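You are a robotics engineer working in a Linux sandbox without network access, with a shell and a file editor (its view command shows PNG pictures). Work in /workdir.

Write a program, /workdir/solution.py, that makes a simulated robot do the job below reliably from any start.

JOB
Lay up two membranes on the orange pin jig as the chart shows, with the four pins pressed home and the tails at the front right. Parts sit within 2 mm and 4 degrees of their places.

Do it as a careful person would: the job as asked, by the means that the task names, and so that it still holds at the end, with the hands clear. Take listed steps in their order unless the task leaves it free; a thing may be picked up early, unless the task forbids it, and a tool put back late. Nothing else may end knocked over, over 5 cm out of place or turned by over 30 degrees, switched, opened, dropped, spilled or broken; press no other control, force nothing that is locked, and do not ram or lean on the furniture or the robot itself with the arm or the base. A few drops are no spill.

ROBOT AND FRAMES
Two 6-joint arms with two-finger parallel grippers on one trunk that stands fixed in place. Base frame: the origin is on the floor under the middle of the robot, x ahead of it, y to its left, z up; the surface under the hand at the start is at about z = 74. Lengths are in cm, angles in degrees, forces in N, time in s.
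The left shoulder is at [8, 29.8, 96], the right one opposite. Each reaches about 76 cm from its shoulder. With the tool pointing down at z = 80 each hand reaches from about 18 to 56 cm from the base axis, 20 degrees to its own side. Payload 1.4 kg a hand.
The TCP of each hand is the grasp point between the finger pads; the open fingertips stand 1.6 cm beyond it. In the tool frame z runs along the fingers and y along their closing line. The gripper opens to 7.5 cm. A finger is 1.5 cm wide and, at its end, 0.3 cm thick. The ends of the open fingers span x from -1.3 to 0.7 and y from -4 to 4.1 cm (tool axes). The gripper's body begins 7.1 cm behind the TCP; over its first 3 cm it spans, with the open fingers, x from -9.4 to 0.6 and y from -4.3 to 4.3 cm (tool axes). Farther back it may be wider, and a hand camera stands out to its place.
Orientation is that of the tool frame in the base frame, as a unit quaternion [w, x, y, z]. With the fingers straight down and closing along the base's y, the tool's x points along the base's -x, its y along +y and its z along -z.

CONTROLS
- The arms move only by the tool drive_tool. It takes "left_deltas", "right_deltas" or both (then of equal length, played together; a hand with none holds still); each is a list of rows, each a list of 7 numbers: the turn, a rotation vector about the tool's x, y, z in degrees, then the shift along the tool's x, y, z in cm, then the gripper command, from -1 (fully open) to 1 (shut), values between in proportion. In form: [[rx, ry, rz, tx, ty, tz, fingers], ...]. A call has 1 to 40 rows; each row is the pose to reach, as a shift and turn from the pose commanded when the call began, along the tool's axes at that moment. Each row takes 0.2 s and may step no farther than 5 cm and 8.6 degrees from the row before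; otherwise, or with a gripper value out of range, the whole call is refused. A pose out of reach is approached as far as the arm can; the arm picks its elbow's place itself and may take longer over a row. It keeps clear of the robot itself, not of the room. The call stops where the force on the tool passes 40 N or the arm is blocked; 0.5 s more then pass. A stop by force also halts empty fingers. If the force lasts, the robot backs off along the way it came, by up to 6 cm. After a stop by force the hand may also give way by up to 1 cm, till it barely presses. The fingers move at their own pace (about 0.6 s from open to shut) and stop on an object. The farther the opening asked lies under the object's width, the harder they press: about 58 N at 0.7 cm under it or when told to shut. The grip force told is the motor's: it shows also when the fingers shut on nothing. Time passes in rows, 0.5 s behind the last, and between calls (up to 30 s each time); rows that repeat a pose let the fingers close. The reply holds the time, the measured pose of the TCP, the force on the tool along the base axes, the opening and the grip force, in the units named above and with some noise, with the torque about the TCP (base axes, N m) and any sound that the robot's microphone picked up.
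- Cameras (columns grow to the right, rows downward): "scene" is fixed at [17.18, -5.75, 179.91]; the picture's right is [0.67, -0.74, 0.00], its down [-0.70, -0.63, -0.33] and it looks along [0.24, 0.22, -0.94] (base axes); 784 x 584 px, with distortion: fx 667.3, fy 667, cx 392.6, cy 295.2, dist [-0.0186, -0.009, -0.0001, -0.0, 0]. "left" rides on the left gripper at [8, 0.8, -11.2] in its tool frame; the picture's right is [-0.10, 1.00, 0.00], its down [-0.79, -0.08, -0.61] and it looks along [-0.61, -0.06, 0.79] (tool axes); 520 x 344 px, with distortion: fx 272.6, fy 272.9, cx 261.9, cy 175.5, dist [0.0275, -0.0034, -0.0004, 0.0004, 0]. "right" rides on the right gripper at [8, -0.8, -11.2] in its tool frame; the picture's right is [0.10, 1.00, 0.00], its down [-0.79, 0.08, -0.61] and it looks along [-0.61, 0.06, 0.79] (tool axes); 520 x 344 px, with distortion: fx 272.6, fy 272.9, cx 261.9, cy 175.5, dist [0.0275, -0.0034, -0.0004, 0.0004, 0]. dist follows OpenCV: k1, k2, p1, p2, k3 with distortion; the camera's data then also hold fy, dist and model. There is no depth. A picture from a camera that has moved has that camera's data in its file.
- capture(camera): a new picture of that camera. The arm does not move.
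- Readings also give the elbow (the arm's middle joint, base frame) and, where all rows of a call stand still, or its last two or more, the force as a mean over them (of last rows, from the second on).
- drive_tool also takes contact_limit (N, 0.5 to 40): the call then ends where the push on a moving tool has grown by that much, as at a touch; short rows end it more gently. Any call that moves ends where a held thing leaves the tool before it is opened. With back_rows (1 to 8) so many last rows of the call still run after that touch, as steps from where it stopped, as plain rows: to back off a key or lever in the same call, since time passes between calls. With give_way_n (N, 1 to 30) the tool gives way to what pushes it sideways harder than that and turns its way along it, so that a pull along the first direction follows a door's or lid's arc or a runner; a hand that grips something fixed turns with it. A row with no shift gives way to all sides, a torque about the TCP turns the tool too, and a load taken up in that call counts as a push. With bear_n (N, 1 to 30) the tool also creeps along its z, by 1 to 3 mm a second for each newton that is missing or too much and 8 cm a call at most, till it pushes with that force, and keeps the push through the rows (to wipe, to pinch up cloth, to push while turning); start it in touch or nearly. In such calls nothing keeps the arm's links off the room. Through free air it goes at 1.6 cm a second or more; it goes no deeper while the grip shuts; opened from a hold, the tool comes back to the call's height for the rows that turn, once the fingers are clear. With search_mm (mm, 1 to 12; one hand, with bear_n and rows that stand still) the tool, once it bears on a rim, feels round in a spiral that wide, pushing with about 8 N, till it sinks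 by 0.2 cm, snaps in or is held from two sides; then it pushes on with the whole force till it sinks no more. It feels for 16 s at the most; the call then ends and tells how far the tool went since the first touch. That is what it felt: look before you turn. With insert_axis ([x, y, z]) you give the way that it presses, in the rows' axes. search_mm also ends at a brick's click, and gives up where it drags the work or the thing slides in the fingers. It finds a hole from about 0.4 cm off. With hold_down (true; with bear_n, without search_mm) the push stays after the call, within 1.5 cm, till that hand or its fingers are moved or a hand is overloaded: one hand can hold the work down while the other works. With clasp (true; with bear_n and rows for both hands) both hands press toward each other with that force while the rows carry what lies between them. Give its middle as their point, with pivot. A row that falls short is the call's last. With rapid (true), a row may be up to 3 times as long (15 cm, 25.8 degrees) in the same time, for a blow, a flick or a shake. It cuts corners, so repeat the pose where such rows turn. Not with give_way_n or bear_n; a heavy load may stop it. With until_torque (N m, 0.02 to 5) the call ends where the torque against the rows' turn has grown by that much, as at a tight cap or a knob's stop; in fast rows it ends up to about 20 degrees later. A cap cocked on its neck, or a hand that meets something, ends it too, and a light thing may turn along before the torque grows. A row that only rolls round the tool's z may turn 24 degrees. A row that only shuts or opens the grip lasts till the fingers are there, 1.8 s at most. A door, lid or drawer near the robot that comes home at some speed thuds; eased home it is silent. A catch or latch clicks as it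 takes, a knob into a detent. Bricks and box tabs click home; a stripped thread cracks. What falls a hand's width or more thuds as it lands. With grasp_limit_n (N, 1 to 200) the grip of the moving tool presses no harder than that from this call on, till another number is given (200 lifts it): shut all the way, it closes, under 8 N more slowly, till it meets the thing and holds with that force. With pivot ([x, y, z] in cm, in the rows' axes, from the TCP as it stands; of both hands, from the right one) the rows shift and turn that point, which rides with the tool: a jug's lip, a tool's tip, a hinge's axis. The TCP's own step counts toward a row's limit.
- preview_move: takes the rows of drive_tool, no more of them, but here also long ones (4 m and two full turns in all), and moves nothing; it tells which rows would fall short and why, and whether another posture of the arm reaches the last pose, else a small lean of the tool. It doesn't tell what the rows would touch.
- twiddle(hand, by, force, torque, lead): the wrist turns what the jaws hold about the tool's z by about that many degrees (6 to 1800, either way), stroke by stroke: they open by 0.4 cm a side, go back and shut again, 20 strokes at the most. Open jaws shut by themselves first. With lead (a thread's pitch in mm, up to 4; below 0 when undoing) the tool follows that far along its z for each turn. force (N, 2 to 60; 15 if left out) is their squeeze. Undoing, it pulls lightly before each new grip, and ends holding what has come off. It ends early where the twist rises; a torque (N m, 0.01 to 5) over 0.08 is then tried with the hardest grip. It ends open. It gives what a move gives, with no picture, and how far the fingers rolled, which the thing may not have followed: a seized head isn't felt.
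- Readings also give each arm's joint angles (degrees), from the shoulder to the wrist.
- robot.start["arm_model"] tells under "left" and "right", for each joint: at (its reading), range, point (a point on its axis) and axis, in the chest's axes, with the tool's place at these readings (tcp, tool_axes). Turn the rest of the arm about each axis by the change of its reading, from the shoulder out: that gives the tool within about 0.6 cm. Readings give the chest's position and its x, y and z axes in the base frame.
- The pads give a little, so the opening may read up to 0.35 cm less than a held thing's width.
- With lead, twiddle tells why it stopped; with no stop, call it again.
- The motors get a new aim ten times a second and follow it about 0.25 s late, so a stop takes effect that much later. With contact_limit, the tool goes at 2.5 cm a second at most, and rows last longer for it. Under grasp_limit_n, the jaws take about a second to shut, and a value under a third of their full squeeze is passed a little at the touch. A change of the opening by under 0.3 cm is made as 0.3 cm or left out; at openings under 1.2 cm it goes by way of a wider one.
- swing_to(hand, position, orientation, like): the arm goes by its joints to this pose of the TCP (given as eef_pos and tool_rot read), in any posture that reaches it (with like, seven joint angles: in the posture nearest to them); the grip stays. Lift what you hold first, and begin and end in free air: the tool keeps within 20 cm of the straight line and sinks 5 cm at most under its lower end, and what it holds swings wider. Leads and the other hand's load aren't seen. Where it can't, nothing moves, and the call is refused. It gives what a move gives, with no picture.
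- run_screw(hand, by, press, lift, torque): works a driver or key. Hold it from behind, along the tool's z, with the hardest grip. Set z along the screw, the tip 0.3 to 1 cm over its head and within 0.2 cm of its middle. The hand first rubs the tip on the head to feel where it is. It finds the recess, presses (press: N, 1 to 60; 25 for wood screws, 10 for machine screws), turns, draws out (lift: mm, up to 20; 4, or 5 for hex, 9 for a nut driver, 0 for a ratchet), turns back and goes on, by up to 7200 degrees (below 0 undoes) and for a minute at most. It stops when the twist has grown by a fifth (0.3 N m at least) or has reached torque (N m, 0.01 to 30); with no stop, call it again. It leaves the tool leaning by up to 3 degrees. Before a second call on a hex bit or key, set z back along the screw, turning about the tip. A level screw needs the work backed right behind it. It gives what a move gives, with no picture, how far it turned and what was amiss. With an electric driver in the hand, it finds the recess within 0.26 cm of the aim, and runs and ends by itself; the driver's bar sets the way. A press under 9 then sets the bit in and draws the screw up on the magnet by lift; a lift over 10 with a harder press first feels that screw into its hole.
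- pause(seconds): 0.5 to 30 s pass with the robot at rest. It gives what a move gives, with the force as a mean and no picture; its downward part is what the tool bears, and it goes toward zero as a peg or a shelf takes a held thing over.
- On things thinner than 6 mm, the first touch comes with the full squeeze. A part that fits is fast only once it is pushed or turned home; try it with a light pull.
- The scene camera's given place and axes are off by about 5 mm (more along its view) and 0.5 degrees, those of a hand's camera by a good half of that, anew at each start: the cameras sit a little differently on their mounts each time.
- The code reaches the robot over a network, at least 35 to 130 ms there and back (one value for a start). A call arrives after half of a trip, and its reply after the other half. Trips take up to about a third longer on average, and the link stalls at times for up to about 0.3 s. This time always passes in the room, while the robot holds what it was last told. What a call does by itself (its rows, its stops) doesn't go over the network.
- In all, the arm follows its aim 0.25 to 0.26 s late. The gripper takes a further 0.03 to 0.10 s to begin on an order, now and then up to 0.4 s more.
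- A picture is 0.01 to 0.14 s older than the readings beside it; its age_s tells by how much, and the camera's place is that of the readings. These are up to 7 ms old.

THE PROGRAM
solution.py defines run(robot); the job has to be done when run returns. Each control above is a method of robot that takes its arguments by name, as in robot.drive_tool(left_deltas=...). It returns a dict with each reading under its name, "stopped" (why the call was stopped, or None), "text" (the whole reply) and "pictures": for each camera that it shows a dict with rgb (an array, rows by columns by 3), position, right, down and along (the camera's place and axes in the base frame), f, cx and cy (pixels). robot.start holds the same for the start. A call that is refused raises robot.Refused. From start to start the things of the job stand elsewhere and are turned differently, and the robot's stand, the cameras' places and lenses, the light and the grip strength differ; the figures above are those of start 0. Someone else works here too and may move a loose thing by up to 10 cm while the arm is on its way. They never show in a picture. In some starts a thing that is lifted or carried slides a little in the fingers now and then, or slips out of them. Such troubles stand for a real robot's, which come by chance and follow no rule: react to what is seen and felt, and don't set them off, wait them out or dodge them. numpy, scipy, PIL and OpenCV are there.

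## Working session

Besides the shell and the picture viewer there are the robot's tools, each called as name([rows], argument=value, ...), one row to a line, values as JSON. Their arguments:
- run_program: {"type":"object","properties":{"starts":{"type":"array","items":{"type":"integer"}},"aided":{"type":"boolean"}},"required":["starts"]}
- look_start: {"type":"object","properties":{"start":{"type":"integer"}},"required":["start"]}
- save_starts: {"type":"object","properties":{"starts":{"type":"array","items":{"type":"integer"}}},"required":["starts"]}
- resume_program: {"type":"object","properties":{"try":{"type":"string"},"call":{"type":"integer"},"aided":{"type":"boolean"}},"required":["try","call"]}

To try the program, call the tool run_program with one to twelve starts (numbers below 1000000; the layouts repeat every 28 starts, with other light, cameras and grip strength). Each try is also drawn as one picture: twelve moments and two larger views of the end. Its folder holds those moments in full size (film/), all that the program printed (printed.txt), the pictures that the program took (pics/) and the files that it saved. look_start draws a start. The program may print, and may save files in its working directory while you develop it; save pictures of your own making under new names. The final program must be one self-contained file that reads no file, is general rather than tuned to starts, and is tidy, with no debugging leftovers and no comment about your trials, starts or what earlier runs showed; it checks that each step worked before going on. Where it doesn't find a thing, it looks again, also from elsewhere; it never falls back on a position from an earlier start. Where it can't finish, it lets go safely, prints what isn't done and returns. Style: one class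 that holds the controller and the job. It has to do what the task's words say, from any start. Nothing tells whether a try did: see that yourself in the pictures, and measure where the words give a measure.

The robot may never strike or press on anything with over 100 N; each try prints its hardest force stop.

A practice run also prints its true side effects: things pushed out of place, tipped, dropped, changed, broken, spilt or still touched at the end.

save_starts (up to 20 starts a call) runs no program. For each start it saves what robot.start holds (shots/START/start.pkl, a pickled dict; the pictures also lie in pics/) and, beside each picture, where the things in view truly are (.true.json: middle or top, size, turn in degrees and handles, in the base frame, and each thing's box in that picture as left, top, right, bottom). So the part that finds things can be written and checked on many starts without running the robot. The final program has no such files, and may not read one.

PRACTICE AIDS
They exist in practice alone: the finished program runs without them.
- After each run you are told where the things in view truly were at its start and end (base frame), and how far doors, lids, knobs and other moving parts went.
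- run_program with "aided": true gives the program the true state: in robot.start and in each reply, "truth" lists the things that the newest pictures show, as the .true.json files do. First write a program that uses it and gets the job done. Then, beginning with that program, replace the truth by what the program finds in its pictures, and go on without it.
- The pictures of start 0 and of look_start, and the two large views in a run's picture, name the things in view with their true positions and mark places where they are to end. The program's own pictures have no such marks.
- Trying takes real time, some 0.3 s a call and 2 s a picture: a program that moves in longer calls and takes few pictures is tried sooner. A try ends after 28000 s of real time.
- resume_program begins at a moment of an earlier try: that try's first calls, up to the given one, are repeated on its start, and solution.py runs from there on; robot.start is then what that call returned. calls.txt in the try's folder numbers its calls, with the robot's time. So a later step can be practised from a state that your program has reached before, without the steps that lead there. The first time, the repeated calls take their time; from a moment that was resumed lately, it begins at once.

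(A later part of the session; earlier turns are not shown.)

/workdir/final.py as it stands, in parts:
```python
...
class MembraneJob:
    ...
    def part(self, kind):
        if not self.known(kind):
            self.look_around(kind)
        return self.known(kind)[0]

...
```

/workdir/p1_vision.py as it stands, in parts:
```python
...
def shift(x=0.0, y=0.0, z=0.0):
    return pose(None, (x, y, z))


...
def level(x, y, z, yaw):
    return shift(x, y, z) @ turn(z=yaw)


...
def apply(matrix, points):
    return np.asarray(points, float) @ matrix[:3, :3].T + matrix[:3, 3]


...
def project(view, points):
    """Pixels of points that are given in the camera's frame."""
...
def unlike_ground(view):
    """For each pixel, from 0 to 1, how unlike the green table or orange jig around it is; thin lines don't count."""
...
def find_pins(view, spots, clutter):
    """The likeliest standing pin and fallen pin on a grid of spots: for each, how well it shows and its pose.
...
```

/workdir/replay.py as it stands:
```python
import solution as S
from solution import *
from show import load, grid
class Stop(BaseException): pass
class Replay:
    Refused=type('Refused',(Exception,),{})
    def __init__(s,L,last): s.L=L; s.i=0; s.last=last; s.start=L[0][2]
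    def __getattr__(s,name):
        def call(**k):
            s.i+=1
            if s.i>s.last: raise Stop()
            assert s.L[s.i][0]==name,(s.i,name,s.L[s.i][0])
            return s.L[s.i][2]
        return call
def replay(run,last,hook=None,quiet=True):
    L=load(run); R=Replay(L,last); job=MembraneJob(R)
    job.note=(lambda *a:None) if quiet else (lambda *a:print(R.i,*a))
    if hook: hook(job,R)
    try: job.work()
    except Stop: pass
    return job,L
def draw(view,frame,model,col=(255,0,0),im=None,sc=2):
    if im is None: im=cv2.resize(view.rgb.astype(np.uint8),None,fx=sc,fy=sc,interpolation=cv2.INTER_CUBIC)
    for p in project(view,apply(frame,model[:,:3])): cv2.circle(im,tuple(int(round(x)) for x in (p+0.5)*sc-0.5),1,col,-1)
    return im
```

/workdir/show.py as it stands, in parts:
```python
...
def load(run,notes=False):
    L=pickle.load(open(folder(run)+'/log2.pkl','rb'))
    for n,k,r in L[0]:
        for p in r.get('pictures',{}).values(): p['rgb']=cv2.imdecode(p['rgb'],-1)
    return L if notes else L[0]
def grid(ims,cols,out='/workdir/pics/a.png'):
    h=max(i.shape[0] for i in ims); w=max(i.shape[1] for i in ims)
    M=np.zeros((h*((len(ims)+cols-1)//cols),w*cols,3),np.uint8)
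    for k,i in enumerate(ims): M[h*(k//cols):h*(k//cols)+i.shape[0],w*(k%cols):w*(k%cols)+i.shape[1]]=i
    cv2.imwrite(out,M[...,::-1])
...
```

```bash
cd /workdir && sed -n 715,1000p p3_job.py; sed -n 474,550p p1_vision.py
```

```text
                    self.drive(hand, moved @ frame @ inv(hand.load.frame), step=0.7, wait=1)
            self.put_down(hand)
            self.look_at(hand, self.known(film.kind)[-1])
        return True

    def on_table(self, points):
        beside = abs(points[:, 1] - self.part("jig").frame[1, 3])
        return points[:, 0].min() > self.front - 3 and points[:, 0].max() < self.wall + 8 and beside.max() < 50

    def settled(self, film, frame, most):
        """This pose of a film, raised or lowered by at most so much till the film just touches what is under it."""
        return shift(z=-np.clip(self.clearance(apply(frame, FILM_POINTS), -0.3, film).min(), -most, most)) @ frame

    # ------------------------------------------------------------ pins

    def pins_in(self, view, middle, radius):
        """The likeliest standing and fallen pin within `radius` of `middle`, on the table or on the jig."""
        camera, jig = inv(view.pose), self.part("jig").frame
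        for part in self.known("block", "rest", *LAYERS):
            top = footprint(part.kind, 0.1 if part.kind == "block" else 0.8)
            hide(view, camera @ part.frame, np.vstack([top, top - (0, 0, part.frame[2, 3] - TABLE_Z)]), 1)
        ring = circle_edges(0, 0, 0.7, False, MARKS, 12)[:, :3]
        for frame in self.seated_pins():
            hide(view, camera @ frame, np.vstack([ring, ring + (0, 0, 2)]), 1)
        marks = SimpleNamespace(**{**vars(view), "hidden": 0 * view.hidden})
        for bush in BUSHES:
            hide(marks, camera @ jig @ bush, ring, 1)
        for half, (x0, x1, y0, y1) in itertools.product(HALVES, PATCHES):
            hide(marks, camera @ jig @ shift(*half), list(itertools.product((x0, x1), (y0, y1), (0,))), 1)
        x, y = np.meshgrid(*(centre + np.arange(-half, half, 0.15) for centre, half in zip(middle, radius)))
        x = np.clip(x, self.front - 2, self.wall + 1)
        on_jig = covers("jig", apply(inv(jig), np.dstack([x, y, 0 * x])).T).T
        return find_pins(view, np.dstack([x, y, np.where(on_jig, PLATE_Z, TABLE_Z)]), marks.hidden)

    def seated_pins(self):
        """Where pins stand out of the jig, or may stand out of the block."""
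        return ([jig.frame @ BUSHES[index] for jig in self.known("jig") for index in self.pins]
                + [block.frame @ shift(x) for block in self.known("block") for x in self.sockets])

    def measure_pin(self, hand, pin, view):
        """Follow a loose pin by the jig, and mend its place where the picture shows it well.

        A standing pin shows badly between the fingers.  The way a fallen one points is decided by vote."""
        jig = self.part("jig")
        place = inv(jig.frame) @ pin.frame
        self.gauge(hand, view)
        pin.frame = jig.frame @ place
        score, frame = self.pins_in(view, pin.frame[:2, 3], (1.2, 1.2))[pin.kind]
        self.note("measure " + pin.kind, "%.2f" % score, frame[:3, 3], "%.0f" % yaw_of(frame))
        agreement = (inv(pin.frame) @ frame)[0, 0]
        if pin.kind == "fallen" and score > 0.5 and abs(agreement) > 0.9:
            pin.votes += np.sign(agreement) * self.on_clean_spot(frame)
            if agreement < 0 <= pin.votes:
                frame = frame @ level((inv(frame) @ pin.frame)[0, 3], 0, 0, 180)
            pin.frame, pin.votes = frame, abs(pin.votes)
        elif pin.kind == "pin" and score > 0.3 and (self.tool(hand) - frame)[2, 3] > 4.2:
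            bush = min(jig.frame @ BUSHES, key=lambda bush: distance(bush, frame))
            pin.frame = shift(*bush[:2, 3], PLATE_Z - 0.3) if distance(bush, frame) < 0.45 else frame
        return True

    def on_clean_spot(self, frame):
        return any(distance(self.part("jig").frame @ spot, frame) < 2 for spot in CLEAN_SPOTS)

    def examine(self, place):
        """Look at a place from two sides; note a pin there, standing or fallen, if both pictures agree on one."""
        hand, looks, merits = self.nearer_hand(place), [], {}
        for aside in next(self.sides):
            view = self.view_of(hand, place, aside, 7)
            self.gauge(hand, view)
            looks.append({kind: (score, inv(self.part("jig").frame) @ frame)
                          for kind, (score, frame) in self.pins_in(view, place[:2, 3], (5, 5)).items()})
        for kind in looks[0]:
            scores, frames = zip(*(look[kind] for look in looks))
            crossing = abs((inv(frames[0]) @ frames[1])[1, 0])
            merits[kind] = np.mean(scores) - 0.15 * min(2, distance(*frames)) - 0.3 * crossing
        kind = max(merits, key=merits.get)
        _, frame = max((look[kind] for look in looks), key=lambda entry: entry[0])
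        frame = self.part("jig").frame @ frame
        self.note("examine", kind, np.array(list(merits.values())), frame[:3, 3], "%.0f" % yaw_of(frame))
        return merits[kind] > 0.23 and bool(self.add(kind, frame, loose=True))

    def look_for_pin(self):
        """Search for a pin where it left the hand, then all over the table; if it isn't seen, try the block again."""
        lost, self.lost = self.lost, None
        if lost is not None:
            block = self.part("block").frame
            near = [x for x in SOCKETS if x not in self.sockets and distance(block @ shift(x), lost) < 2]
            self.sockets += near
            if self.examine(lost) or near or self.examine(lost):
                return
        centre = self.part("jig").frame[:2, 3]
        for aside, ahead in itertools.product((0,) if self.sockets else (0, -16, 16, -32, 32), (-20, -9, 0)):
            place = shift(*centre + (ahead, aside), TABLE_Z)
            hand = self.nearer_hand(place)
            self.travel(hand, self.within_reach(hand, place @ grip_pose(0, 13, 0), 10), PIN_GAP)
            view = self.see(hand)
            self.gauge(hand, view)
            for _ in range(2):
                found = self.pins_in(view, place[:2, 3] + (5, 0), (18, 18))
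                score, frame = max(found.values(), key=lambda entry: entry[0])
                self.note("stray", frame[:3, 3], "%.2f" % score)
                if score > 0.4 and self.examine(frame):
                    return
                hide(view, inv(view.pose) @ frame, footprint("pin", 2.5))
        self.sockets = self.sockets or list(SOCKETS)

    def low_strain(self, hand, tool, pin):
        """The cost of a pose at a fallen pin, with the fingertips on the ground and the hand leaning far over."""
        cost = self.strain(hand, [tool, shift(z=4) @ tool], PIN_GAP)
        for margin, penalty in ((0, np.inf), (0.15, 5), (0.3, 3), (0.6, 2)):
            if np.isfinite(cost) and (self.room(tool, FALLEN_GAP, margin, pin).min() < -0.2
                                      or self.clearance(apply(tool, body_points()), 0.7 + 3 * margin, pin).min() < 0.1):
                return cost + penalty
        return cost

    def plan_fallen(self, pin):
        """How to take a fallen pin: cost, hand, grip, and the tool's pose at which to let it go.

        With the hand leaning far back, and then far forward, the pin is stood on its foot.  For that
        it is first laid on a clean spot, where its point shows well, and turned to suit."""
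        def grip(x, heading, pitch):
            tool = grip_pose(x, 0, heading, pitch)
            return shift(z=dip(tool)) @ tool

        tipping, plans = grip(-0.2, 0, -33), []
        places = [self.part("jig").frame @ spot @ turn(z=yaw) for spot in CLEAN_SPOTS for yaw in range(0, 360, 15)]
        if self.on_clean_spot(pin.frame):
            for hand, end in itertools.product(self.hands, places @ turn(y=5) @ inv(FOOT) @ tipping):
                cost = self.low_strain(hand, pin.frame @ tipping, pin) + self.low_strain(hand, end, pin)
                plans.append((cost + distance(end, pin.frame) / 10, hand, tipping, end))
        costs = [min(self.low_strain(hand, place @ tipping, pin) for hand in self.hands) for place in places]
        for hand, x, heading, pitch in itertools.product(self.hands, (0, -0.8, 0.7), (0, 180), (0, 15, 30, -15)):
            plain = grip(x, heading, pitch)
            cost, y = min((self.low_strain(hand, pin.frame @ shift(y=y) @ plain, pin) + 2 * y * y, y)
                          for y in (0, 0.3, -0.3, 0.6, -0.6, 0.9, -0.9))
            cost += 6 + abs(x) + abs(pitch) / 15
            plans += [(cost + costs[index] + self.strain(hand, [places[index] @ plain], PIN_GAP), hand,
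                       shift(y=y) @ plain, places[index] @ plain) for index in np.argsort(costs)[:30]]
        return min(plans, key=lambda plan: plan[0])

    def move_fallen(self, pin):
        """Stand a fallen pin up, or bring it a step nearer to that."""
        cost, hand, grip, end = self.plan_fallen(pin)
        self.note("lying", hand.name, "%.1f" % cost, grip[:3, 3], "tilt %.0f" % tilt_of(grip @ DOWN), end[:3, 3], "%.0f" % tilt_of(end @ DOWN))
        end = inv(self.part("jig").frame) @ end
        if np.isfinite(cost) and self.approach(hand, pin, shift(z=0.35) @ grip, FALLEN_GAP):
            self.shut_on_ground(hand, 0, PIN_SQUEEZE)
            self.forget(pin)
            self.note("gripped", self.opening(hand), (inv(pin.frame @ grip) @ self.tool(hand))[:3, 3], rotation_vector(inv(pin.frame @ grip) @ self.tool(hand)), "up %.2f" % (self.tool(hand) - pin.frame @ grip)[2, 3], self.state[hand.name + "_wrist_torque"])
            hand.load = SimpleNamespace(kind="pin", frame=inv(grip) @ FOOT, origin=end)
            self.put_down(hand)

    def pin_heading(self, hand, place, pitch, part=None):
        """The cost of the best way to face an upright pin at `place` (of a part, if given), and its heading there."""
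        choices = []
        for aside in range(-105, 106, 15):
            heading = bearing(hand.arm, place) + aside
            goals = [place @ grip_pose(0, height, heading, pitch) for height in (0.5, 3.5)]
            cost = abs(aside) / 90 + self.strain(hand, goals, PIN_GAP)
            if part and part.kind == "block":
                cost += abs(np.cos(np.radians(heading)))
            elif part:
                cost += 10 * (self.room(goals[0], PIN_GAP, 0.3, part).min() < 0)
            choices.append((cost, heading))
        return min(choices)

    def plan_pin(self, bush):
        """The easiest way to bring a pin to a bush; one that stands loose comes before those in the block."""
        sources = [(pin, 0, shift(z=PIN_DEPTH)) for pin in self.known("pin")]
        plans, sources = [], sources or [(self.part("block"), x, shift(x)) for x in self.sockets]
        for hand, pitch in itertools.product(self.hands, (0, 10, 20, 28, 35)):
            cost = self.pin_heading(hand, self.part("jig").frame @ bush, pitch)[0] + abs(pitch - 10) / 10
            for part, socket, waist in sources if np.isfinite(cost) else ():
                extra, heading = self.pin_heading(hand, part.frame @ waist, pitch, part)
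                plans.append(SimpleNamespace(cost=cost + extra - 0.5 * (not hand.parked), hand=hand, pitch=pitch,
                                             part=part, socket=socket, grip=waist @ grip_pose(0, 0.5, heading, pitch)))
        return min((plan for plan in plans if np.isfinite(plan.cost)), key=lambda plan: plan.cost, default=None)

    def take_pin(self, plan):
        """Grip a standing pin and lift it."""
        hand, part = plan.hand, plan.part
        if not self.approach(hand, part, plan.grip, PIN_GAP):
            return
        self.drive(hand, width=0, wait=3, grasp_limit_n=FULL_SQUEEZE)
        if part.kind == "block":
            self.sockets.remove(plan.socket)
            self.measure(hand, part)
        else:
            self.forget(part)
        if not self.holds(hand, "pin"):
            self.note("empty", self.opening(hand))
            self.lost = part.frame if part.kind == "pin" else None
            self.let_go(hand, PIN_GAP)
            return
        foot = part.frame @ shift(plan.socket, 0, -PIN_DEPTH * (part.kind == "block"))
        held = inv(self.tool(hand)) @ foot
        self.note("pin", held[:3, 3], held[:3, 2], self.opening(hand))
        held = shift(held[0, 3], 0, held[2, 3]) @ turn(y=np.degrees(np.arctan2(held[0, 2], held[2, 2])))
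        spot = CLEAN_SPOTS[0] @ turn(z=self.pin_heading(hand, self.part("jig").frame @ CLEAN_SPOTS[0], plan.pitch)[1])
        hand.load, gripped = SimpleNamespace(kind="pin", frame=held, origin=spot @ inv(held)), self.tool(hand)
        self.rise(hand, 2.5)
        if hand.load and part.kind == "block" and self.block_hangs(hand, part, self.tool(hand) @ inv(gripped)):
            self.drive(hand, gripped, step=0.6, wait=1)
            self.let_go(hand, PIN_GAP)

    def block_hangs(self, hand, block, lift):
        """Whether the block has come up on a jammed pin that was lifted so."""
        view = self.see(hand)
        fit = best_fit([find(view, "block", frame, (2, 2), [-8, -4, 0, 4, 8], MODELS["block"])
                        for frame in (block.frame, lift @ block.frame)])
        self.note("hangs", fit and ("%.2f" % fit.fit, fit.hit.sum(), (view.pose @ fit.frame - block.frame)[:3, 3]), (lift @ block.frame - block.frame)[:3, 3])
        return bool(fit) and fit.fit > 0.5 and (view.pose @ fit.frame - block.frame)[2, 3] > 0.7

    def press_pin(self, hand, bush, pitch):
        """Feel the held pin into a bush and press it till it snaps home."""
        jig, pin = self.part("jig"), hand.load
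        heading = self.pin_heading(hand, jig.frame @ bush, pitch)[1]
        spots = np.array(list(itertools.product(np.linspace(-0.5, 0.5, 21), repeat=2)))
        doubt = spots @ turn(z=heading)[:2, :2] / (0.22, 0.13)      # the jaws centre the pin in one direction only
        chances = 1 / (1 + (doubt ** 2).sum(1)) ** 2

        def over(spot, height):
            return jig.frame @ bush @ level(*spot, height, heading) @ inv(pin.frame)

        def touches():
            return self.state[hand.name + "_force"][2] > 20

        def look():
            if not (hand.load and self.measure(hand, jig)):
                return None
            place = (inv(jig.frame @ bush) @ self.tool(hand) @ pin.frame)[:3, 3]
            if place[2] > 0.15 and touches():       # the pin has slid out of the fingers a little
                pin.frame, place[2] = pin.frame @ shift(z=-place[2]), 0
            return place

        self.travel(hand, over((0, 0), CARRY_Z - PLATE_Z))
        foot = look()
        if foot is None or norm(foot[:2]) > 3:
            return False
        for attempt in range(2 * TRIES):
            spot = spots[chances.argmax()]
            for height in (1.3, 0.5, 0.3, 0.25, 0.2, 0.2)[attempt > 0:]:
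                if foot is None or foot[2] < -0.15 or (0.08 < foot[2] < 0.5 and norm(foot[:2] - spot) < 0.1):
                    break
                self.drive(hand, over(spot, height), step=1.5, wait=1)
                foot = look()
            self.note("over bush", spot, foot)
            for _ in range(2):
                if foot is not None and foot[2] > -0.15 and not touches():
                    self.drive(hand, over(spot, -0.35), step=0.3, wait=1)
                    foot = look()
                    self.note("pecked", foot, self.state[hand.name + "_force"])
            if foot is None:
                return False
            if foot[2] < -0.15 or attempt % 4 == 3:
                self.press(hand, PIN_PUSH, wait=9, search_mm=4 if foot[2] < -0.15 else 7)
                snapped = "snap" in self.state["text"]
                foot = look()
                self.note("pressed", snapped, foot)
                if foot is None or snapped or foot[2] < 0.15 - PIN_DEPTH:
                    return snapped
            chances *= 1 - 0.9 * np.exp(-((spots - foot[:2]) ** 2).sum(1) / 0.13 ** 2)
            self.rise(hand, 1.2 - foot[2])
            foot = look()
        return False

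    def bring_pin(self, index):
        """Take a standing pin to a bush; True if it is home there."""
        plan = self.plan_pin(BUSHES[index])
        if plan is None:
            if not self.nudge_jig(self.nearer_hand(self.part("jig").frame @ BUSHES[index]).shoulder):
                raise RuntimeError("a pin is out of reach")
            return False
        hand = plan.hand
        self.note("pin plan", index, plan.part.kind, hand.name, plan.pitch, plan.socket, round(plan.cost, 1))
        self.take_pin(plan)
        if hand.load and self.press_pin(hand, BUSHES[index], plan.pitch):
            self.pins.append(index)
            self.let_go(hand, PIN_GAP)
            self.lost = None
        elif hand.load:
            self.put_down(hand)
            self.look_at(hand, self.part("jig"))
        return index in self.pins

    def set_pin(self, index):


def unlike_ground(view):
    """For each pixel, from 0 to 1, how unlike the green table or orange jig around it is; thin lines don't count."""
    red, green, blue = np.moveaxis(np.log(cv2.GaussianBlur(view.rgb, (0, 0), 0.5) + 10), 2, 0)

    def rise(values, ground, usual):
        weight = np.float32(ground & (view.hidden == 0))
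        total, count = (cv2.GaussianBlur(image, (0, 0), 16) for image in (weight * (values - usual), weight))
        return values - usual - total / (count + 0.001)

    jig, table = red - green > 0.25, red - green < -0.14
    unlike_table = np.maximum(rise(red, table, 4.0) / 0.7, rise(red - green, table, -0.4) / 0.18)
    unlike_jig = np.minimum(rise(blue - red, jig, -1.1) / 0.23, 2.5 + 5 * rise(green, jig, 4.0))
    unlike = np.clip(np.minimum(unlike_jig, unlike_table), 0, 1)
    return cv2.morphologyEx(unlike, cv2.MORPH_OPEN, cv2.getStructuringElement(cv2.MORPH_ELLIPSE, (5, 5)))


def pin_scores(view, inner, outer, middles, axis):
    """How well pins at these middles, pointing along `axis`, fill the map `inner` and spare the map `outer`."""
    ray = middles - view.pose[:3, 3]
    ray /= norm(ray, axis=1)[:, None]
    side = np.cross(axis, ray)
    side /= norm(side, axis=1)[:, None] + 1e-9
    onward = np.cross(ray, side)
    heels = middles - 1.5 * axis - 0.4 * abs(ray @ axis)[:, None] * onward

    def mean(image, start, places):
        along, across, farther = np.array(places).T[..., None, None]
        pixels = project(view, apply(inv(view.pose), start + along * axis + across * side + farther * onward))
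        return np.where(in_sight(view, pixels), sample(image, pixels), 0.3).mean(0)

    body = mean(inner, middles, [(along, across, 0) for along in (-1.4, -0.8, -0.1, 0.6) for across in (-0.3, 0, 0.3)]
                + [(1, 0, 0), (1.2, 0, 0), (1.4, 0, 0)])
    flanks = [mean(outer, middles, [(along, 0.58 * sign, 0) for along in (-1.4, -0.7, 0, 0.7)] + [(1.4, 0.4 * sign, 0)])
              for sign in (-1, 1)]
    ends = mean(outer, heels, [(0, 0, -0.15), (0, 0, -0.35)]) + mean(outer, middles, [(1.5, 0, 0.2), (1.5, 0, 0.4)])
    return body - 0.6 * np.maximum(*flanks) - 0.25 * ends


def find_pins(view, spots, clutter):
    """The likeliest standing pin and fallen pin on a grid of spots: for each, how well it shows and its pose.

    A pin's frame lies on the ground under its middle; a fallen pin points along x.  `clutter` masks
    marks in the picture that are not to count against a pin beside them."""
    unlike = unlike_ground(view)
    inner, outer = (np.where(clutter, np.minimum(unlike, most), unlike) for most in (0.7, 0.2))
    fine = np.array(list(itertools.product(np.arange(-6, 7) / 20, np.arange(-6, 7) / 20, (0,))))

    def best(spots, yaws, height):
        axes = [turn(z=yaw)[:3, 0] for yaw in yaws] if len(yaws) > 1 else [np.array([0, 0, 1])]
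        scores = np.array([pin_scores(view, inner, outer, spots + (0, 0, height), axis) for axis in axes])
        which, where = np.unravel_index(scores.argmax(), scores.shape)
        return scores.max(), level(*spots[where], yaws[which])

    found = {}
    for kind, height, yaws, turns in (("pin", 1.5, [0], [0]),
                                      ("fallen", 0.4, range(0, 360, 12), np.r_[-8:9:2, 172:189:2])):
        pixels = project(view, apply(inv(view.pose), spots + (0, 0, 1.4 * height)))
        values = (sample(inner, pixels) * in_sight(view, pixels)).ravel()
        likely = np.argsort(-values)[:np.clip((values > 0.4).sum(), 1, 8000)]
        rough = best(spots.reshape(-1, 3)[likely], yaws, height)[1]
        found[kind] = best(rough[:3, 3] + fine, yaw_of(rough) + np.array(turns), height)
    score, frame = found["pin"]     # its foot mirrors the ground, so that it seems a little farther off than it is
    found["pin"] = score, shift(*(0.2 * (view.pose - frame)[:2, 3] / distance(view.pose, frame))) @ frame
    return found
```

```bash
cd /workdir && python3 show.py 75_1108 3 1 62 64 66 68 70 93 && python3 -c "
from show import *
L=load('75_1108')
for i in (59,60,62,64,66,68,70,112):
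    t=L[i][2].get('truth')
    if t: print(i,[(e['name'],np.round(e['centre'],2).tolist(),e.get('tilt')) for e in t if 'pin' in e['name']])
"
```

```text
59 [('pin jig', [38.5, 9.0, 74.6], 0), ('register pin', [22.2, 14.7, 75.7], 0), ('register pin', [38.5, 4.5, 76.7], 0), ('register pin', [22.8, 7.9, 75.7], 0), ('register pin', [44.0, 18.1, 75.7], 0), ('pin block', [22.7, 9.6, 74.6], 0)]
60 [('pin jig', [38.5, 9.0, 74.6], 0), ('register pin', [22.2, 14.7, 75.7], 0), ('register pin', [38.5, 4.5, 76.7], 0), ('register pin', [22.8, 7.9, 75.7], 0), ('register pin', [44.0, 18.1, 75.7], 0), ('pin block', [22.7, 9.6, 74.6], 0)]
62 [('pin jig', [38.5, 9.0, 74.6], 0), ('register pin', [22.2, 14.7, 75.7], 0), ('register pin', [38.5, 4.5, 76.7], 0), ('register pin', [22.8, 7.9, 75.7], 0), ('register pin', [44.0, 18.1, 75.7], 0), ('pin block', [22.7, 9.6, 74.6], 0)]
64 [('pin jig', [38.5, 9.0, 74.6], 0), ('register pin', [22.2, 14.7, 75.7], 0), ('register pin', [38.5, 4.5, 76.7], 0), ('register pin', [22.8, 7.9, 75.7], 0), ('register pin', [44.0, 18.1, 75.7], 0), ('pin block', [22.7, 9.6, 74.6], 0)]
66 [('pin jig', [38.5, 9.0, 74.6], 0), ('register pin', [22.2, 14.7, 75.7], 0), ('register pin', [38.5, 4.5, 76.7], 0), ('register pin', [22.8, 7.9, 75.7], 0), ('register pin', [44.0, 18.1, 75.7], 0), ('pin block', [22.7, 9.6, 74.6], 0)]
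68 [('pin jig', [38.5, 9.0, 74.6], 0), ('register pin', [22.2, 14.7, 75.7], 0), ('register pin', [38.5, 4.5, 76.7], 0), ('register pin', [22.8, 7.9, 75.7], 0), ('register pin', [44.0, 18.1, 75.7], 0), ('pin block', [22.7, 9.6, 74.6], 0)]
70 [('pin jig', [38.5, 9.0, 74.6], 0), ('register pin', [22.2, 14.7, 75.7], 0), ('register pin', [38.5, 4.5, 76.7], 0), ('register pin', [22.8, 7.9, 75.7], 0), ('register pin', [44.0, 18.1, 75.7], 0), ('pin block', [22.7, 9.6, 74.6], 0)]
112 [('pin jig', [38.5, 9.0, 74.6], 0), ('register pin', [22.2, 14.7, 75.7], 0), ('register pin', [38.5, 4.5, 76.7], 0), ('register pin', [22.8, 7.9, 75.7], 0), ('register pin', [44.0, 18.1, 75.7], 0), ('pin block', [22.7, 9.6, 74.6], 0)]
```

View /workdir/pics/a.png

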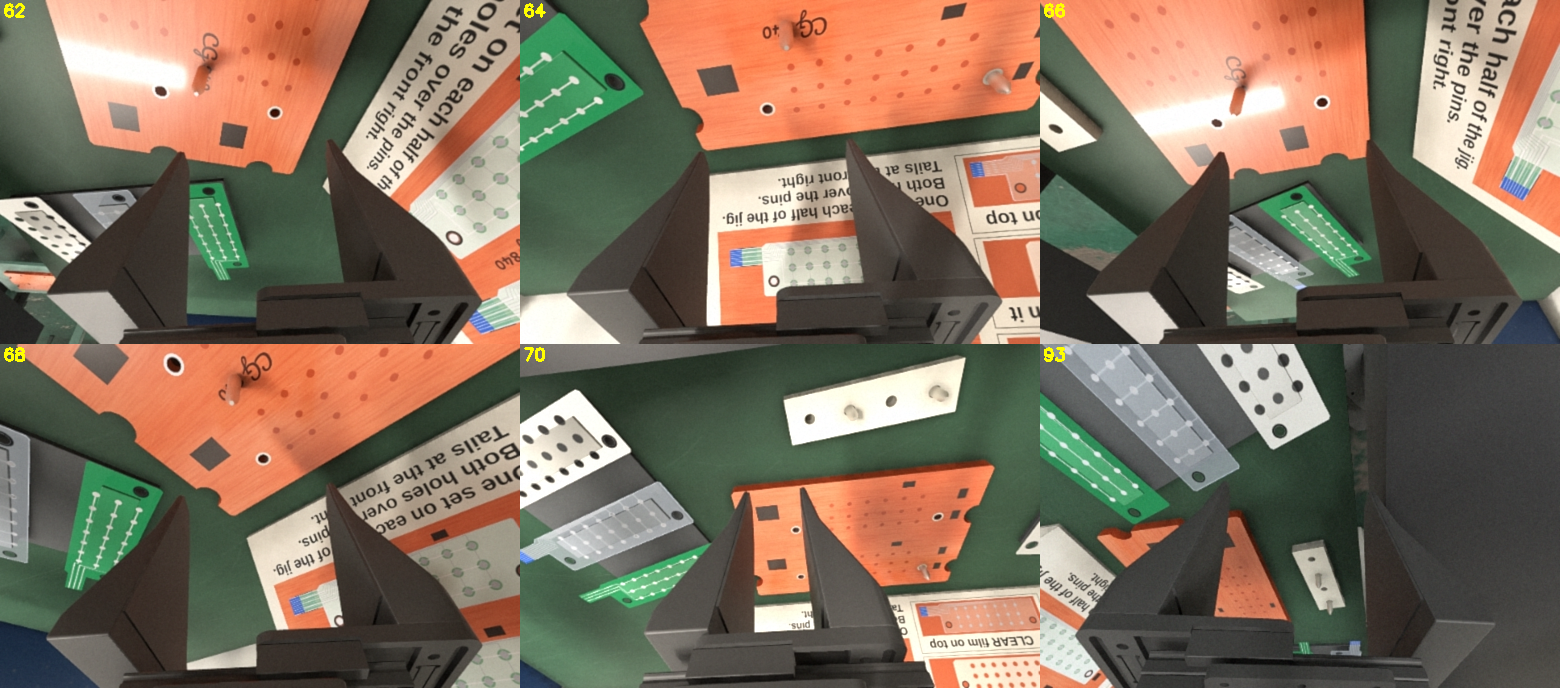

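```bash
cd /workdir && grep -l "pins_in\|find_pins\|unlike_ground" t*.py | xargs ls -lt | head -20; grep -l "examine" runs/*/out.txt | wc -l; grep -l "examine" runs/*/out.txt | tr '\n' ' '; nproc
```

```text
-rw-r--r-- 1 agent agent 1228 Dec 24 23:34 t78.py
-rw-r--r-- 1 agent agent 2468 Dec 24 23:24 t77.py
-rw-r--r-- 1 agent agent  836 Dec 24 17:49 t42.py
-rw-r--r-- 1 agent agent 1223 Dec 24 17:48 t41.py
-rw-r--r-- 1 agent agent 1855 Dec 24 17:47 t40.py
-rw-r--r-- 1 agent agent 1490 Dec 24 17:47 t39.py
-rw-r--r-- 1 agent agent 1621 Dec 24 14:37 t34.py
-rw-r--r-- 1 agent agent  957 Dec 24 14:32 t32.py
53
runs/035_start0/out.txt runs/035_start13/out.txt runs/035_start9/out.txt runs/036_start0/out.txt runs/036_start13/out.txt runs/036_start4/out.txt runs/036_start9/out.txt runs/037_start13/out.txt runs/037_start17/out.txt runs/037_start2/out.txt runs/037_start22/out.txt runs/037_start9/out.txt runs/038_start2/out.txt runs/038_start20/out.txt runs/038_start25/out.txt runs/038_start6/out.txt runs/039_start11/out.txt runs/039_start2/out.txt runs/039_start24/out.txt runs/039_start6/out.txt runs/040_start1/out.txt runs/040_start19/out.txt runs/040_start24/out.txt runs/040_start7/out.txt runs/042_start2/out.txt runs/042_start25/out.txt runs/043_start25/out.txt runs/043_start30/out.txt runs/043_start53/out.txt runs/045_start53/out.txt runs/055_start114/out.txt runs/055_start137/out.txt runs/056_start114/out.txt runs/056_start142/out.txt runs/056_start165/out.txt runs/056_start170/out.txt runs/057_start123/out.txt runs/060_start149/out.txt runs/060_start150/out.txt runs/060_start151/out.txt runs/060_start152/out.txt runs/061_start164/out.txt runs/068_start1005/out.txt runs/068_start1052/out.txt runs/068_start1064/out.txt runs/068_start1066/out.txt runs/071_start1052/out.txt runs/072_start1052/out.txt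 runs/073_start193/out.txt runs/073_start198/out.txt runs/074_start1094/out.txt runs/074_start1095/out.txt runs/075_start1108/out.txt 2
```

```bash
cd /workdir && cat t77.py t78.py; ls *.pkl 2>/dev/null; sed -n 1,44p p1_vision.py; sed -n 222,302p p1_vision.py
```

```text
import solution as S
from solution import *
import pickle,sys
from show import load
from multiprocessing import Pool
D=pickle.load(open('pinset.pkl','rb')); job=MembraneJob(SimpleNamespace(start=load('58_123')[0][2])); job.note=lambda *a:None
CASTS={'plain':(1,1,1),'warm':(1.1,0.97,0.9),'cool':(0.9,1.03,1.1),'bright':(1.22,1.22,1.22)}
def setup(d,gain):
    job.state=d['state']; h=job.hands[d['hand']=='right']; h.error=d['error']; job.parts=[]
    for k,f in d['parts']:
        if k not in PINS: job.add(k,f)
    job.pins=list(range(d['home'])); job.sockets=list(SOCKETS)
    jig=job.part('jig'); job.wall=apply(jig.frame,footprint('jig'))[:,0].max()+2
    job.front=min(apply(p.frame,footprint(p.kind))[:,0].min() for p in job.known('block','rest'))
    p=dict(d['pic']); p['rgb']=np.clip(cv2.imdecode(p['rgb'],-1)*np.array(gain),0,255).astype(np.uint8)
    view=make_view(p); view.tool=d['mount']; view.pose=job.tool(h)@inv(view.tool); hide_fingers(view,view.tool,job.opening(h))
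    return view,h
def one(a):
    k,cast=a; d=D[k]; view,h=setup(d,CASTS[cast]); true=[]
    tcp=job.tool(h)[:2,3]
    for kind,p in d['pins']:
        px=project(view,apply(inv(view.pose),[p]))
        if in_sight(view,px,15)[0] and norm(p[:2]-tcp)<10 and not any(covers('block',apply(inv(b.frame),p),0.5) for b in job.known('block')):
            s,f=job.pins_in(view,p[:2],(0.7,0.7))[kind]; true.append((kind,s,p[2]>75.3 if kind=='fallen' else p[2]>76.2))
    for kind,p in d['pins']: hide(view,inv(view.pose)@shift(*p),[(x,y,z) for x in(-1.9,1.9) for y in(-1.9,1.9) for z in(-1.5,1.5)])
    f=job.pins_in(view,tcp+(2,0),(9,9))
    return k,cast,true,max(s for s,_ in f.values())
def test(name):
    idx=[k for k,d in enumerate(D) if not d['run'].startswith('060')][::2]; harsh=[k for k,d in enumerate(D) if d['run'].startswith('060')]
    with Pool(2) as P: R=P.map(one,[(k,c) for c in CASTS for k in idx]+[(k,'plain') for k in harsh],8)
    print(name)
    for c,ks in [(c,idx) for c in CASTS]+[('plain',harsh)]:
        r=[x for x in R if x[1]==c and x[0] in ks]; s='  %-7s'%(c if ks is idx else 'harsh')
        for kind in PINS:
            for onjig in(0,1):
                v=[t[1] for x in r for t in x[2] if t[0]==kind and t[2]==onjig]
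                s+=' %s/%s n%d %s'%(kind,'TJ'[onjig],len(v),np.percentile(v,[10,30,50]) if v else '')
        print(s,' false',np.percentile([x[3] for x in r],[50,80,95]),flush=True)
    return R
if __name__=='__main__': test('now')
from t77 import *
def variant(jt=0.4,tt=-0.1,adapt=False,a=0.23):
    def unlike_ground(view):
        red, green, blue = np.moveaxis(np.log(cv2.GaussianBlur(view.rgb, (0, 0), 0.5) + 10), 2, 0)
        def rise(values, ground, usual):
            weight = np.float32(ground & (view.hidden == 0))
            if adapt and weight.sum()>500: usual=np.median(values[weight>0])
            total, count = (cv2.GaussianBlur(image, (0, 0), 16) for image in (weight * (values - usual), weight))
            return values - usual - total / (count + 0.001)
        rg=red-green; jig, table = rg > jt, rg < (tt if tt<0 else np.percentile(np.r_[rg[(rg < -0.08) & (view.hidden == 0)], -0.3],25) + tt)
        unlike_table = np.maximum(rise(red, table, 4.0) / 0.7, rise(red - green, table, -0.4) / 0.18)
        unlike_jig = np.minimum(rise(blue - red, jig, -1.1) / a, 2.5 + 5 * rise(green, jig, 4.0))
        unlike = np.clip(np.minimum(unlike_jig, unlike_table), 0, 1)
        return cv2.morphologyEx(unlike, cv2.MORPH_OPEN, cv2.getStructuringElement(cv2.MORPH_ELLIPSE, (5, 5)))
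    S.unlike_ground=unlike_ground
if __name__=='__main__':
    for k in (dict(jt=0.3),dict(jt=0.22),dict(jt=0.3,adapt=True)):
        variant(**k); test(str(k))
col0.pkl
col1.pkl
laid.pkl
loose.pkl
pinset.pkl
stand.pkl
t25.pkl
t33.pkl
t90.pkl
t91.pkl
t99.pkl
"""Lay up two keypad membranes on the pin jig.

Lengths are in cm and angles in degrees.  Poses are 4 x 4 matrices.  A part's own frame lies in
its top face: x along it toward the tails, y toward the pin holes, z up.
"""
import itertools
from functools import partial
from types import SimpleNamespace

import cv2
import numpy as np
from numpy.linalg import inv, norm
from scipy import fft
from scipy.spatial.transform import Rotation

TABLE_Z = 74.0
PLATE_Z = 75.2                          # top of the jig and of the pin block
REST_Z, TROUGH_Z = 76.05, 74.5          # a film on a rib of its rest, and between two ribs
JIG_YAW, JIG_RADIUS = -90.0, 15.7       # tails to the right; the circle that the jig sweeps as it turns
HALVES = ((-1.2, -4.2), (-1.2, 4.2))    # middles of the two lay-ups on the jig
HOLES = ((-7.9, 1.3), (7.9, 1.3))       # pin holes of a film
KEYS = [(1.9 * i, 1.7 * j) for i in range(-3, 4) for j in (-1, 0, 1)]      # its dots or windows
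PATCHES = ((9.6, 12, -2.5, -0.5), (-10.1, -9.3, 0.6, 1.8), (-10.1, -9.3, -2.2, -1),
           (-4.6, -3.4, -3.8, -3.1))    # dark marks on each half: x from, to, y from, to
SOCKETS = (-5.1, -1.7, 1.7, 5.1)        # pin places along the block
LAYERS = ("green", "white", "clear")
PINS = ("pin", "fallen")                # loose pins: standing, lying
PIN_DEPTH = 1.0                         # of a pin in the block, or home in its bush
FILM_WIDTH, TAIL_WIDTH, TAIL_Y = 5.6, 1.8, -1.5
GRIP_WIDTHS = {"pin": [0.8], "block": [4.0], **dict.fromkeys(LAYERS, [FILM_WIDTH, TAIL_WIDTH])}
EXTENTS = {"jig": (-13, 13, 8.8), "block": (-7, 7, 2), "rest": (-9, 9, 11.8), "pin": (-0.4, 0.4, 0.4),
           "green": (-9, 12.8, 2.8), "white": (-9, 9, 2.8), "clear": (-9, 12.8, 2.8)}   # least x, most x, half width
SOLIDS = {"jig": [(-13, 13, -8.8, 8.8, 0)], "block": [(-7, 7, -2, 2, 0)],      # boxes: x from, to, y from, to, top
          "pin": [(-0.4, 0.4, -0.4, 0.4, 3)], "fallen": [(-1.5, 1.5, -0.4, 0.4, 0.8)],
          "rest": [(-7.5, 7.5, -11.5, 11.5, -1.55)] + [(-6.7, 6.7, y - 1.5, y + 1.5, -0.05) for y in (-9, 0, 9)],
          "white": [(-9, 9, -2.8, 2.8, 0)],
          **dict.fromkeys(("green", "clear"), [(-9, 9, -2.8, 2.8, 0), (9, 12.8, -2.4, -0.6, 0)])}
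SEATED_PIN = (-0.4, 0.4, -0.4, 0.4, 2)
RIB_PITCH = 9.0                         # of the films on a rest
OPEN = 7.5
FINGER = np.array([(0.5, 0.87, -1.6), (0.5, 0.25, 1.6), (0.5, 0, 1.6), (-0.72, 0, 1.6), (-3.19, 0, -1.8)])


# ---------------------------------------------------------------- poses
TINTED = 1.13       # the least ratio of two colours in a film's tail
WHITE_FIT = 0.7     # the least fit of a white film; much of its model fits the clear film too


def make_view(picture):
    """A picture with its lens, its camera's pose as read, and its colour gradients."""
    rgb = np.asarray(picture["rgb"])[..., :3].astype(np.float32)
    smooth = cv2.GaussianBlur(rgb, (0, 0), 0.7)
    grey = smooth @ BRIGHTNESS
    scale = 1 / (8 * (cv2.GaussianBlur(grey, (0, 0), 3)[..., None] + 25))
    axes = np.array([picture["right"], picture["down"], picture["along"]], float).T
    dist = np.zeros(5) if picture.get("dist") is None else np.array(picture["dist"], float)
    return SimpleNamespace(
        rgb=rgb, grey=grey, pose=pose(upright(axes), picture["position"]), dist=dist,
        focal=np.array([picture["f"], picture.get("fy", picture["f"])]),
        centre=np.array([picture["cx"], picture["cy"]]), hidden=np.zeros(grey.shape, np.uint8),
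        gradients=(cv2.Sobel(smooth, -1, 1, 0) * scale, cv2.Sobel(smooth, -1, 0, 1) * scale))


def project(view, points):
    """Pixels of points that are given in the camera's frame."""
    depth = np.maximum(points[..., 2], 0.1)
    x, y = np.clip(points[..., 0] / depth, -1.8, 1.8), np.clip(points[..., 1] / depth, -1.8, 1.8)
    k1, k2, p1, p2, _ = view.dist
    r2 = x * x + y * y
    gain = 1 + r2 * (k1 + k2 * r2)
    bent = np.stack([x * gain + 2 * p1 * x * y + p2 * (r2 + 2 * x * x),
                     y * gain + 2 * p2 * x * y + p1 * (r2 + 2 * y * y)], -1)
    return bent * view.focal + view.centre


def sample(image, pixels):
    pixels = np.asarray(pixels, np.float32)
    grid = pixels if pixels.ndim == 3 else pixels[None]
    values = cv2.remap(image, grid[..., 0], grid[..., 1], cv2.INTER_LINEAR, borderMode=cv2.BORDER_REPLICATE)
    return values if pixels.ndim == 3 else values[0]


def in_sight(view, pixels, margin=2):
    rows, columns = view.grey.shape
    inside = ((pixels >= margin) & (pixels <= (columns - 1 - margin, rows - 1 - margin))).all(-1)
    return inside & (sample(view.hidden, pixels) == 0)


def hide(view, frame, points, margin=3):
    """Mark the outline of these points (of a frame given in the camera's) as hidden."""
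    hull = cv2.convexHull(np.round(project(view, apply(frame, points))).astype(np.int32))
    cv2.fillConvexPoly(view.hidden, hull, 255)
    cv2.polylines(view.hidden, [hull], True, 255, 2 * margin + 1)


def hide_fingers(view, tool, width):
    for side in (-1, 1):
        for piece in (((0.5, 0, 1.6), (0.5, 0.25, 1.6), (-0.6, 0, 1.6), (0.5, 0.85, -1.6), (-9.4, 0, -7.1)),
                      ((0.5, 0, -1.6), (0.5, 0.85, -1.6), (0.5, 2.4, -5), (0.5, 2.7, -6.3), (0.5, 2.4, -9),
                       (-9.4, 0, -7.1))):
            hide(view, tool, [(x, side * (width / 2 + y), z) for x, y, z in piece])
    hide(view, tool, [(0.5, y, z) for y in (-4.5, 4.5) for z in (-6.3, -9.5)])


def hide_edges(view, frame, kind):
    """Mark the outline of a part as hidden, and the windows and holes of a white film."""
    cv2.polylines(view.hidden, [np.round(project(view, apply(frame, footprint(kind)))).astype(np.int32)], True, 255, 4)
    for spots, radius in ((KEYS, 0.5), (HOLES, 0.7)) if kind == "white" else ():
        for x, y in spots:
            hide(view, frame, circle_edges(x, y, radius, False, MARKS, 12)[:, :3], 0)


def plane_pixels(view, plane, half, density):
    """Pixels of a square grid in a plane (given in the camera's frame)."""
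    xs, ys = (np.arange(-round(h * density), round(h * density) + 1) / density for h in half)
    x, y = np.meshgrid(xs, ys)
    return project(view, apply(plane, np.dstack([x, y, 0 * x])))


def colours_at(view, frame, points):
    """The colours at those of the points that can be seen."""
    pixels = project(view, apply(frame, points))
    return sample(view.rgb, pixels)[in_sight(view, pixels)] + 5
```

```bash
cd /workdir && grep -l "pinset.pkl" t*.py; cat $(grep -l "dump.*pinset.pkl" t*.py | head -1); python3 -c "
import pickle,numpy as np,collections
D=pickle.load(open('pinset.pkl','rb')); print(len(D),D[0].keys())
c=collections.Counter()
for d in D:
    for k,p in d['pins']:
        c[(d['run'],k,bool(p[2]>75.3 if k=='fallen' else p[2]>76.2),tuple(np.round(p[:2],0)))]+=1
for k,v in c.items():
    if k[1]=='pin' and k[2]: print(k[0],np.array(k[3]),v)
"
```

```text
t76.py
t77.py
# data set for the loose-pin finder
from solution import *
import pickle,glob,re
out=[]
for d in sorted(glob.glob('runs/*/log2.pkl')):
    if int(d[5:8])<36: continue
    txt=open(d.replace('log2.pkl','out.txt')).read()
    if ' examine ' not in txt: continue
    L,N=pickle.load(open(d,'rb'))
    if 'truth' not in L[0][2]: continue
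    pressed=[int(x) for x in re.findall(r'(\d+) pressed True',txt)]
    done=set(); per={}
    for n in N:
        i=n[0]
        if n[1] not in('examine','stray') or i in done or L[i][0]!='capture' or len(n)<6: continue
        done.add(i); T=L[i][2].get('truth',[])
        J=[t for t in T if t['name']=='pin jig']
        if not J: continue
        tj=level(*J[0]['centre'][:2],75.2,J[0]['yaw']); jig=[f for k,f in n[3] if k=='jig']
        if not jig: continue
        pins=[]
        for t in T:
            if t['name']=='register pin':
                z=t['foot_top_z'][0]
                if t['tilt']>60 or abs(z-74.2)>0.12: pins.append(('fallen' if t['tilt']>60 else 'pin',(jig[0]@inv(tj)@shift(*t['centre']))[:3,3]))
        key=tuple(np.round(np.array([p[1] for p in pins])).ravel()),n[1]
        per[key]=per.get(key,0)+1
        if per[key]>4: continue
        hand=L[i][1]['camera']; h=hand=='right'
        st=[x[2] for x in L[:i+1] if 'left_eef_pos' in x[2]][-1]
        out.append(dict(run=d[5:-9],i=i,what=n[1],hand=hand,pic=L[i][2]['pictures'][hand],error=n[2][h][0],mount=n[5][h],parts=n[3],pins=pins,home=sum(p<i for p in pressed),state={k:v for k,v in st.items() if k not in('pictures','truth','text')}))
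    print(d,len(out))
pickle.dump(out,open('pinset.pkl','wb'))
409 dict_keys(['run', 'i', 'what', 'hand', 'pic', 'error', 'mount', 'parts', 'pins', 'home', 'state'])
036_start0 [49. 20.] 2
036_start0 [42. 12.] 1
036_start13 [46.  4.] 1
036_start13 [43.  5.] 1
036_start13 [43. 12.] 1
036_start4 [34. 15.] 1
036_start4 [40. 19.] 1
036_start9 [53.  6.] 1
036_start9 [52. -0.] 1
036_start9 [54. -2.] 5
036_start9 [55. -2.] 7
036_start9 [49.  2.] 1
036_start9 [55. -3.] 6
036_start9 [54. -1.] 7
037_start13 [46.  5.] 1
037_start13 [41. -0.] 1
037_start13 [42. 12.] 1
037_start17 [42. 12.] 1
037_start17 [44.  5.] 1
037_start17 [44. 13.] 1
037_start17 [50.  5.] 1
037_start2 [49. -1.] 3
037_start2 [52.  0.] 11
037_start2 [51. -0.] 3
037_start2 [52. -1.] 2
037_start2 [52.  1.] 1
037_start2 [53.  0.] 4
037_start2 [58. -8.] 1
037_start2 [57. -7.] 2
037_start2 [53. -1.] 1
037_start2 [51.  1.] 1
037_start22 [42. 10.] 1
037_start22 [44.  6.] 2
037_start9 [49.  7.] 1
037_start9 [51.  2.] 1
037_start9 [48.  8.] 1
037_start9 [51.  8.] 1
037_start9 [51.  7.] 1
038_start2 [49. -1.] 1
038_start2 [50. -1.] 2
038_start20 [49.  7.] 2
038_start20 [45.  7.] 1
038_start25 [46.  4.] 4
038_start25 [45.  4.] 2
038_start25 [42.  4.] 1
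038_start6 [43. 17.] 1
039_start11 [46. 15.] 2
039_start2 [50. -1.] 1
039_start2 [49. -1.] 1
039_start2 [52. -1.] 6
039_start2 [51. -1.] 2
039_start2 [52.  0.] 2
039_start24 [48.  8.] 1
039_start6 [44. 16.] 1
039_start6 [40. 16.] 1
039_start6 [39. 17.] 1
040_start1 [49. -6.] 1
040_start19 [51. 20.] 1
060_start149 [46. 13.] 8
060_start149 [47. 13.] 2
060_start150 [44. 12.] 4
060_start150 [44. 13.] 1
```

```bash
cd /workdir && sed -n 303,327p p1_vision.py && cat > t101.py <<'E'
from replay import *
views=[]
def hook(job,R):
    old=job.pins_in
    def f(view,middle,radius):
        views.append((R.i,view,job.part('jig').frame.copy())); return old(view,middle,radius)
    job.pins_in=f
job,L=replay('75_1108',69,hook)
ims=[]
for i,v,jig in views:
    p=(jig@inv(level(38.5,9,75.2,-90))@shift(38.5,4.5,76.7))[:3,3]
    c=project(v,apply(inv(v.pose),[p]))[0].astype(int); x0,y0=max(0,c[0]-45),max(0,c[1]-45)
    U=unlike_ground(v); g=np.sqrt((v.gradients[0]**2+v.gradients[1]**2).sum(2))
    r,gr,b=np.moveaxis(np.log(cv2.GaussianBlur(v.rgb,(0,0),.5)+10),2,0)
    for im in (v.rgb,np.dstack([U*255]*3),np.dstack([np.clip(g*2500,0,255)]*3),np.dstack([np.clip((b-r+1.4)*200,0,255)]*3)):
        ims.append(cv2.resize(im[y0:y0+90,x0:x0+90].astype(np.uint8),None,fx=3,fy=3,interpolation=cv2.INTER_CUBIC))
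    print(i,find_pins(v,(p-(0,0,1.5))[None,None],0*v.hidden)['pin'][0])
grid(ims,4)
E
python3 t101.py
```

```text
def edge_matches(view, points, across, reach, signed):
    """For each edge point: its pixel, its normal, and how far along that the picture's edge lies."""
    pixels = project(view, points)
    steps = project(view, points + 0.05 * across[0]) - pixels
    tangent = project(view, points + 0.05 * across[1]) - pixels
    normal = tangent[:, ::-1] * (1, -1) / (norm(tangent, axis=1)[:, None] + 1e-9)
    per_cm = (steps * normal).sum(1) / 0.05
    normal *= np.sign(per_cm)[:, None]
    span = np.maximum(reach * abs(per_cm), 2.0)
    places = np.linspace(-1, 1, 25)
    line = pixels[:, None] + (span[:, None] * places)[..., None] * normal[:, None]
    right, down = (sample(gradient, line) for gradient in view.gradients)
    change = right * normal[:, :1, None] + down * normal[:, 1:, None]
    rise = np.sqrt((change ** 2).mean(-1)) * np.where(signed[:, None], np.sign(change @ BRIGHTNESS), 1)
    middle, steepest = rise[:, 1:-1], np.sqrt((right ** 2 + down ** 2).mean(-1))[:, 1:-1]
    peak = (middle >= rise[:, :-2]) & (middle > rise[:, 2:]) & (middle > 0.7 * steepest)
    merit = peak * np.sqrt(np.maximum(middle, 0)) * np.exp(-places[1:-1] ** 2)
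    best, rows = merit.argmax(1), np.arange(len(points))
    before, at, after = rise[rows, best], rise[rows, best + 1], rise[rows, best + 2]
    fine = (after - before) / np.maximum(2 * (2 * at - before - after), 1e-9)
    offset = (places[best + 1] + np.clip(fine, -0.5, 0.5) * (places[1] - places[0])) * span
    strength = np.where(peak[rows, best], at, 0)
    return pixels, normal, offset, strength, span


62 0.0050725713
64 0.65572995
66 -0.174503
68 0.4524638
```

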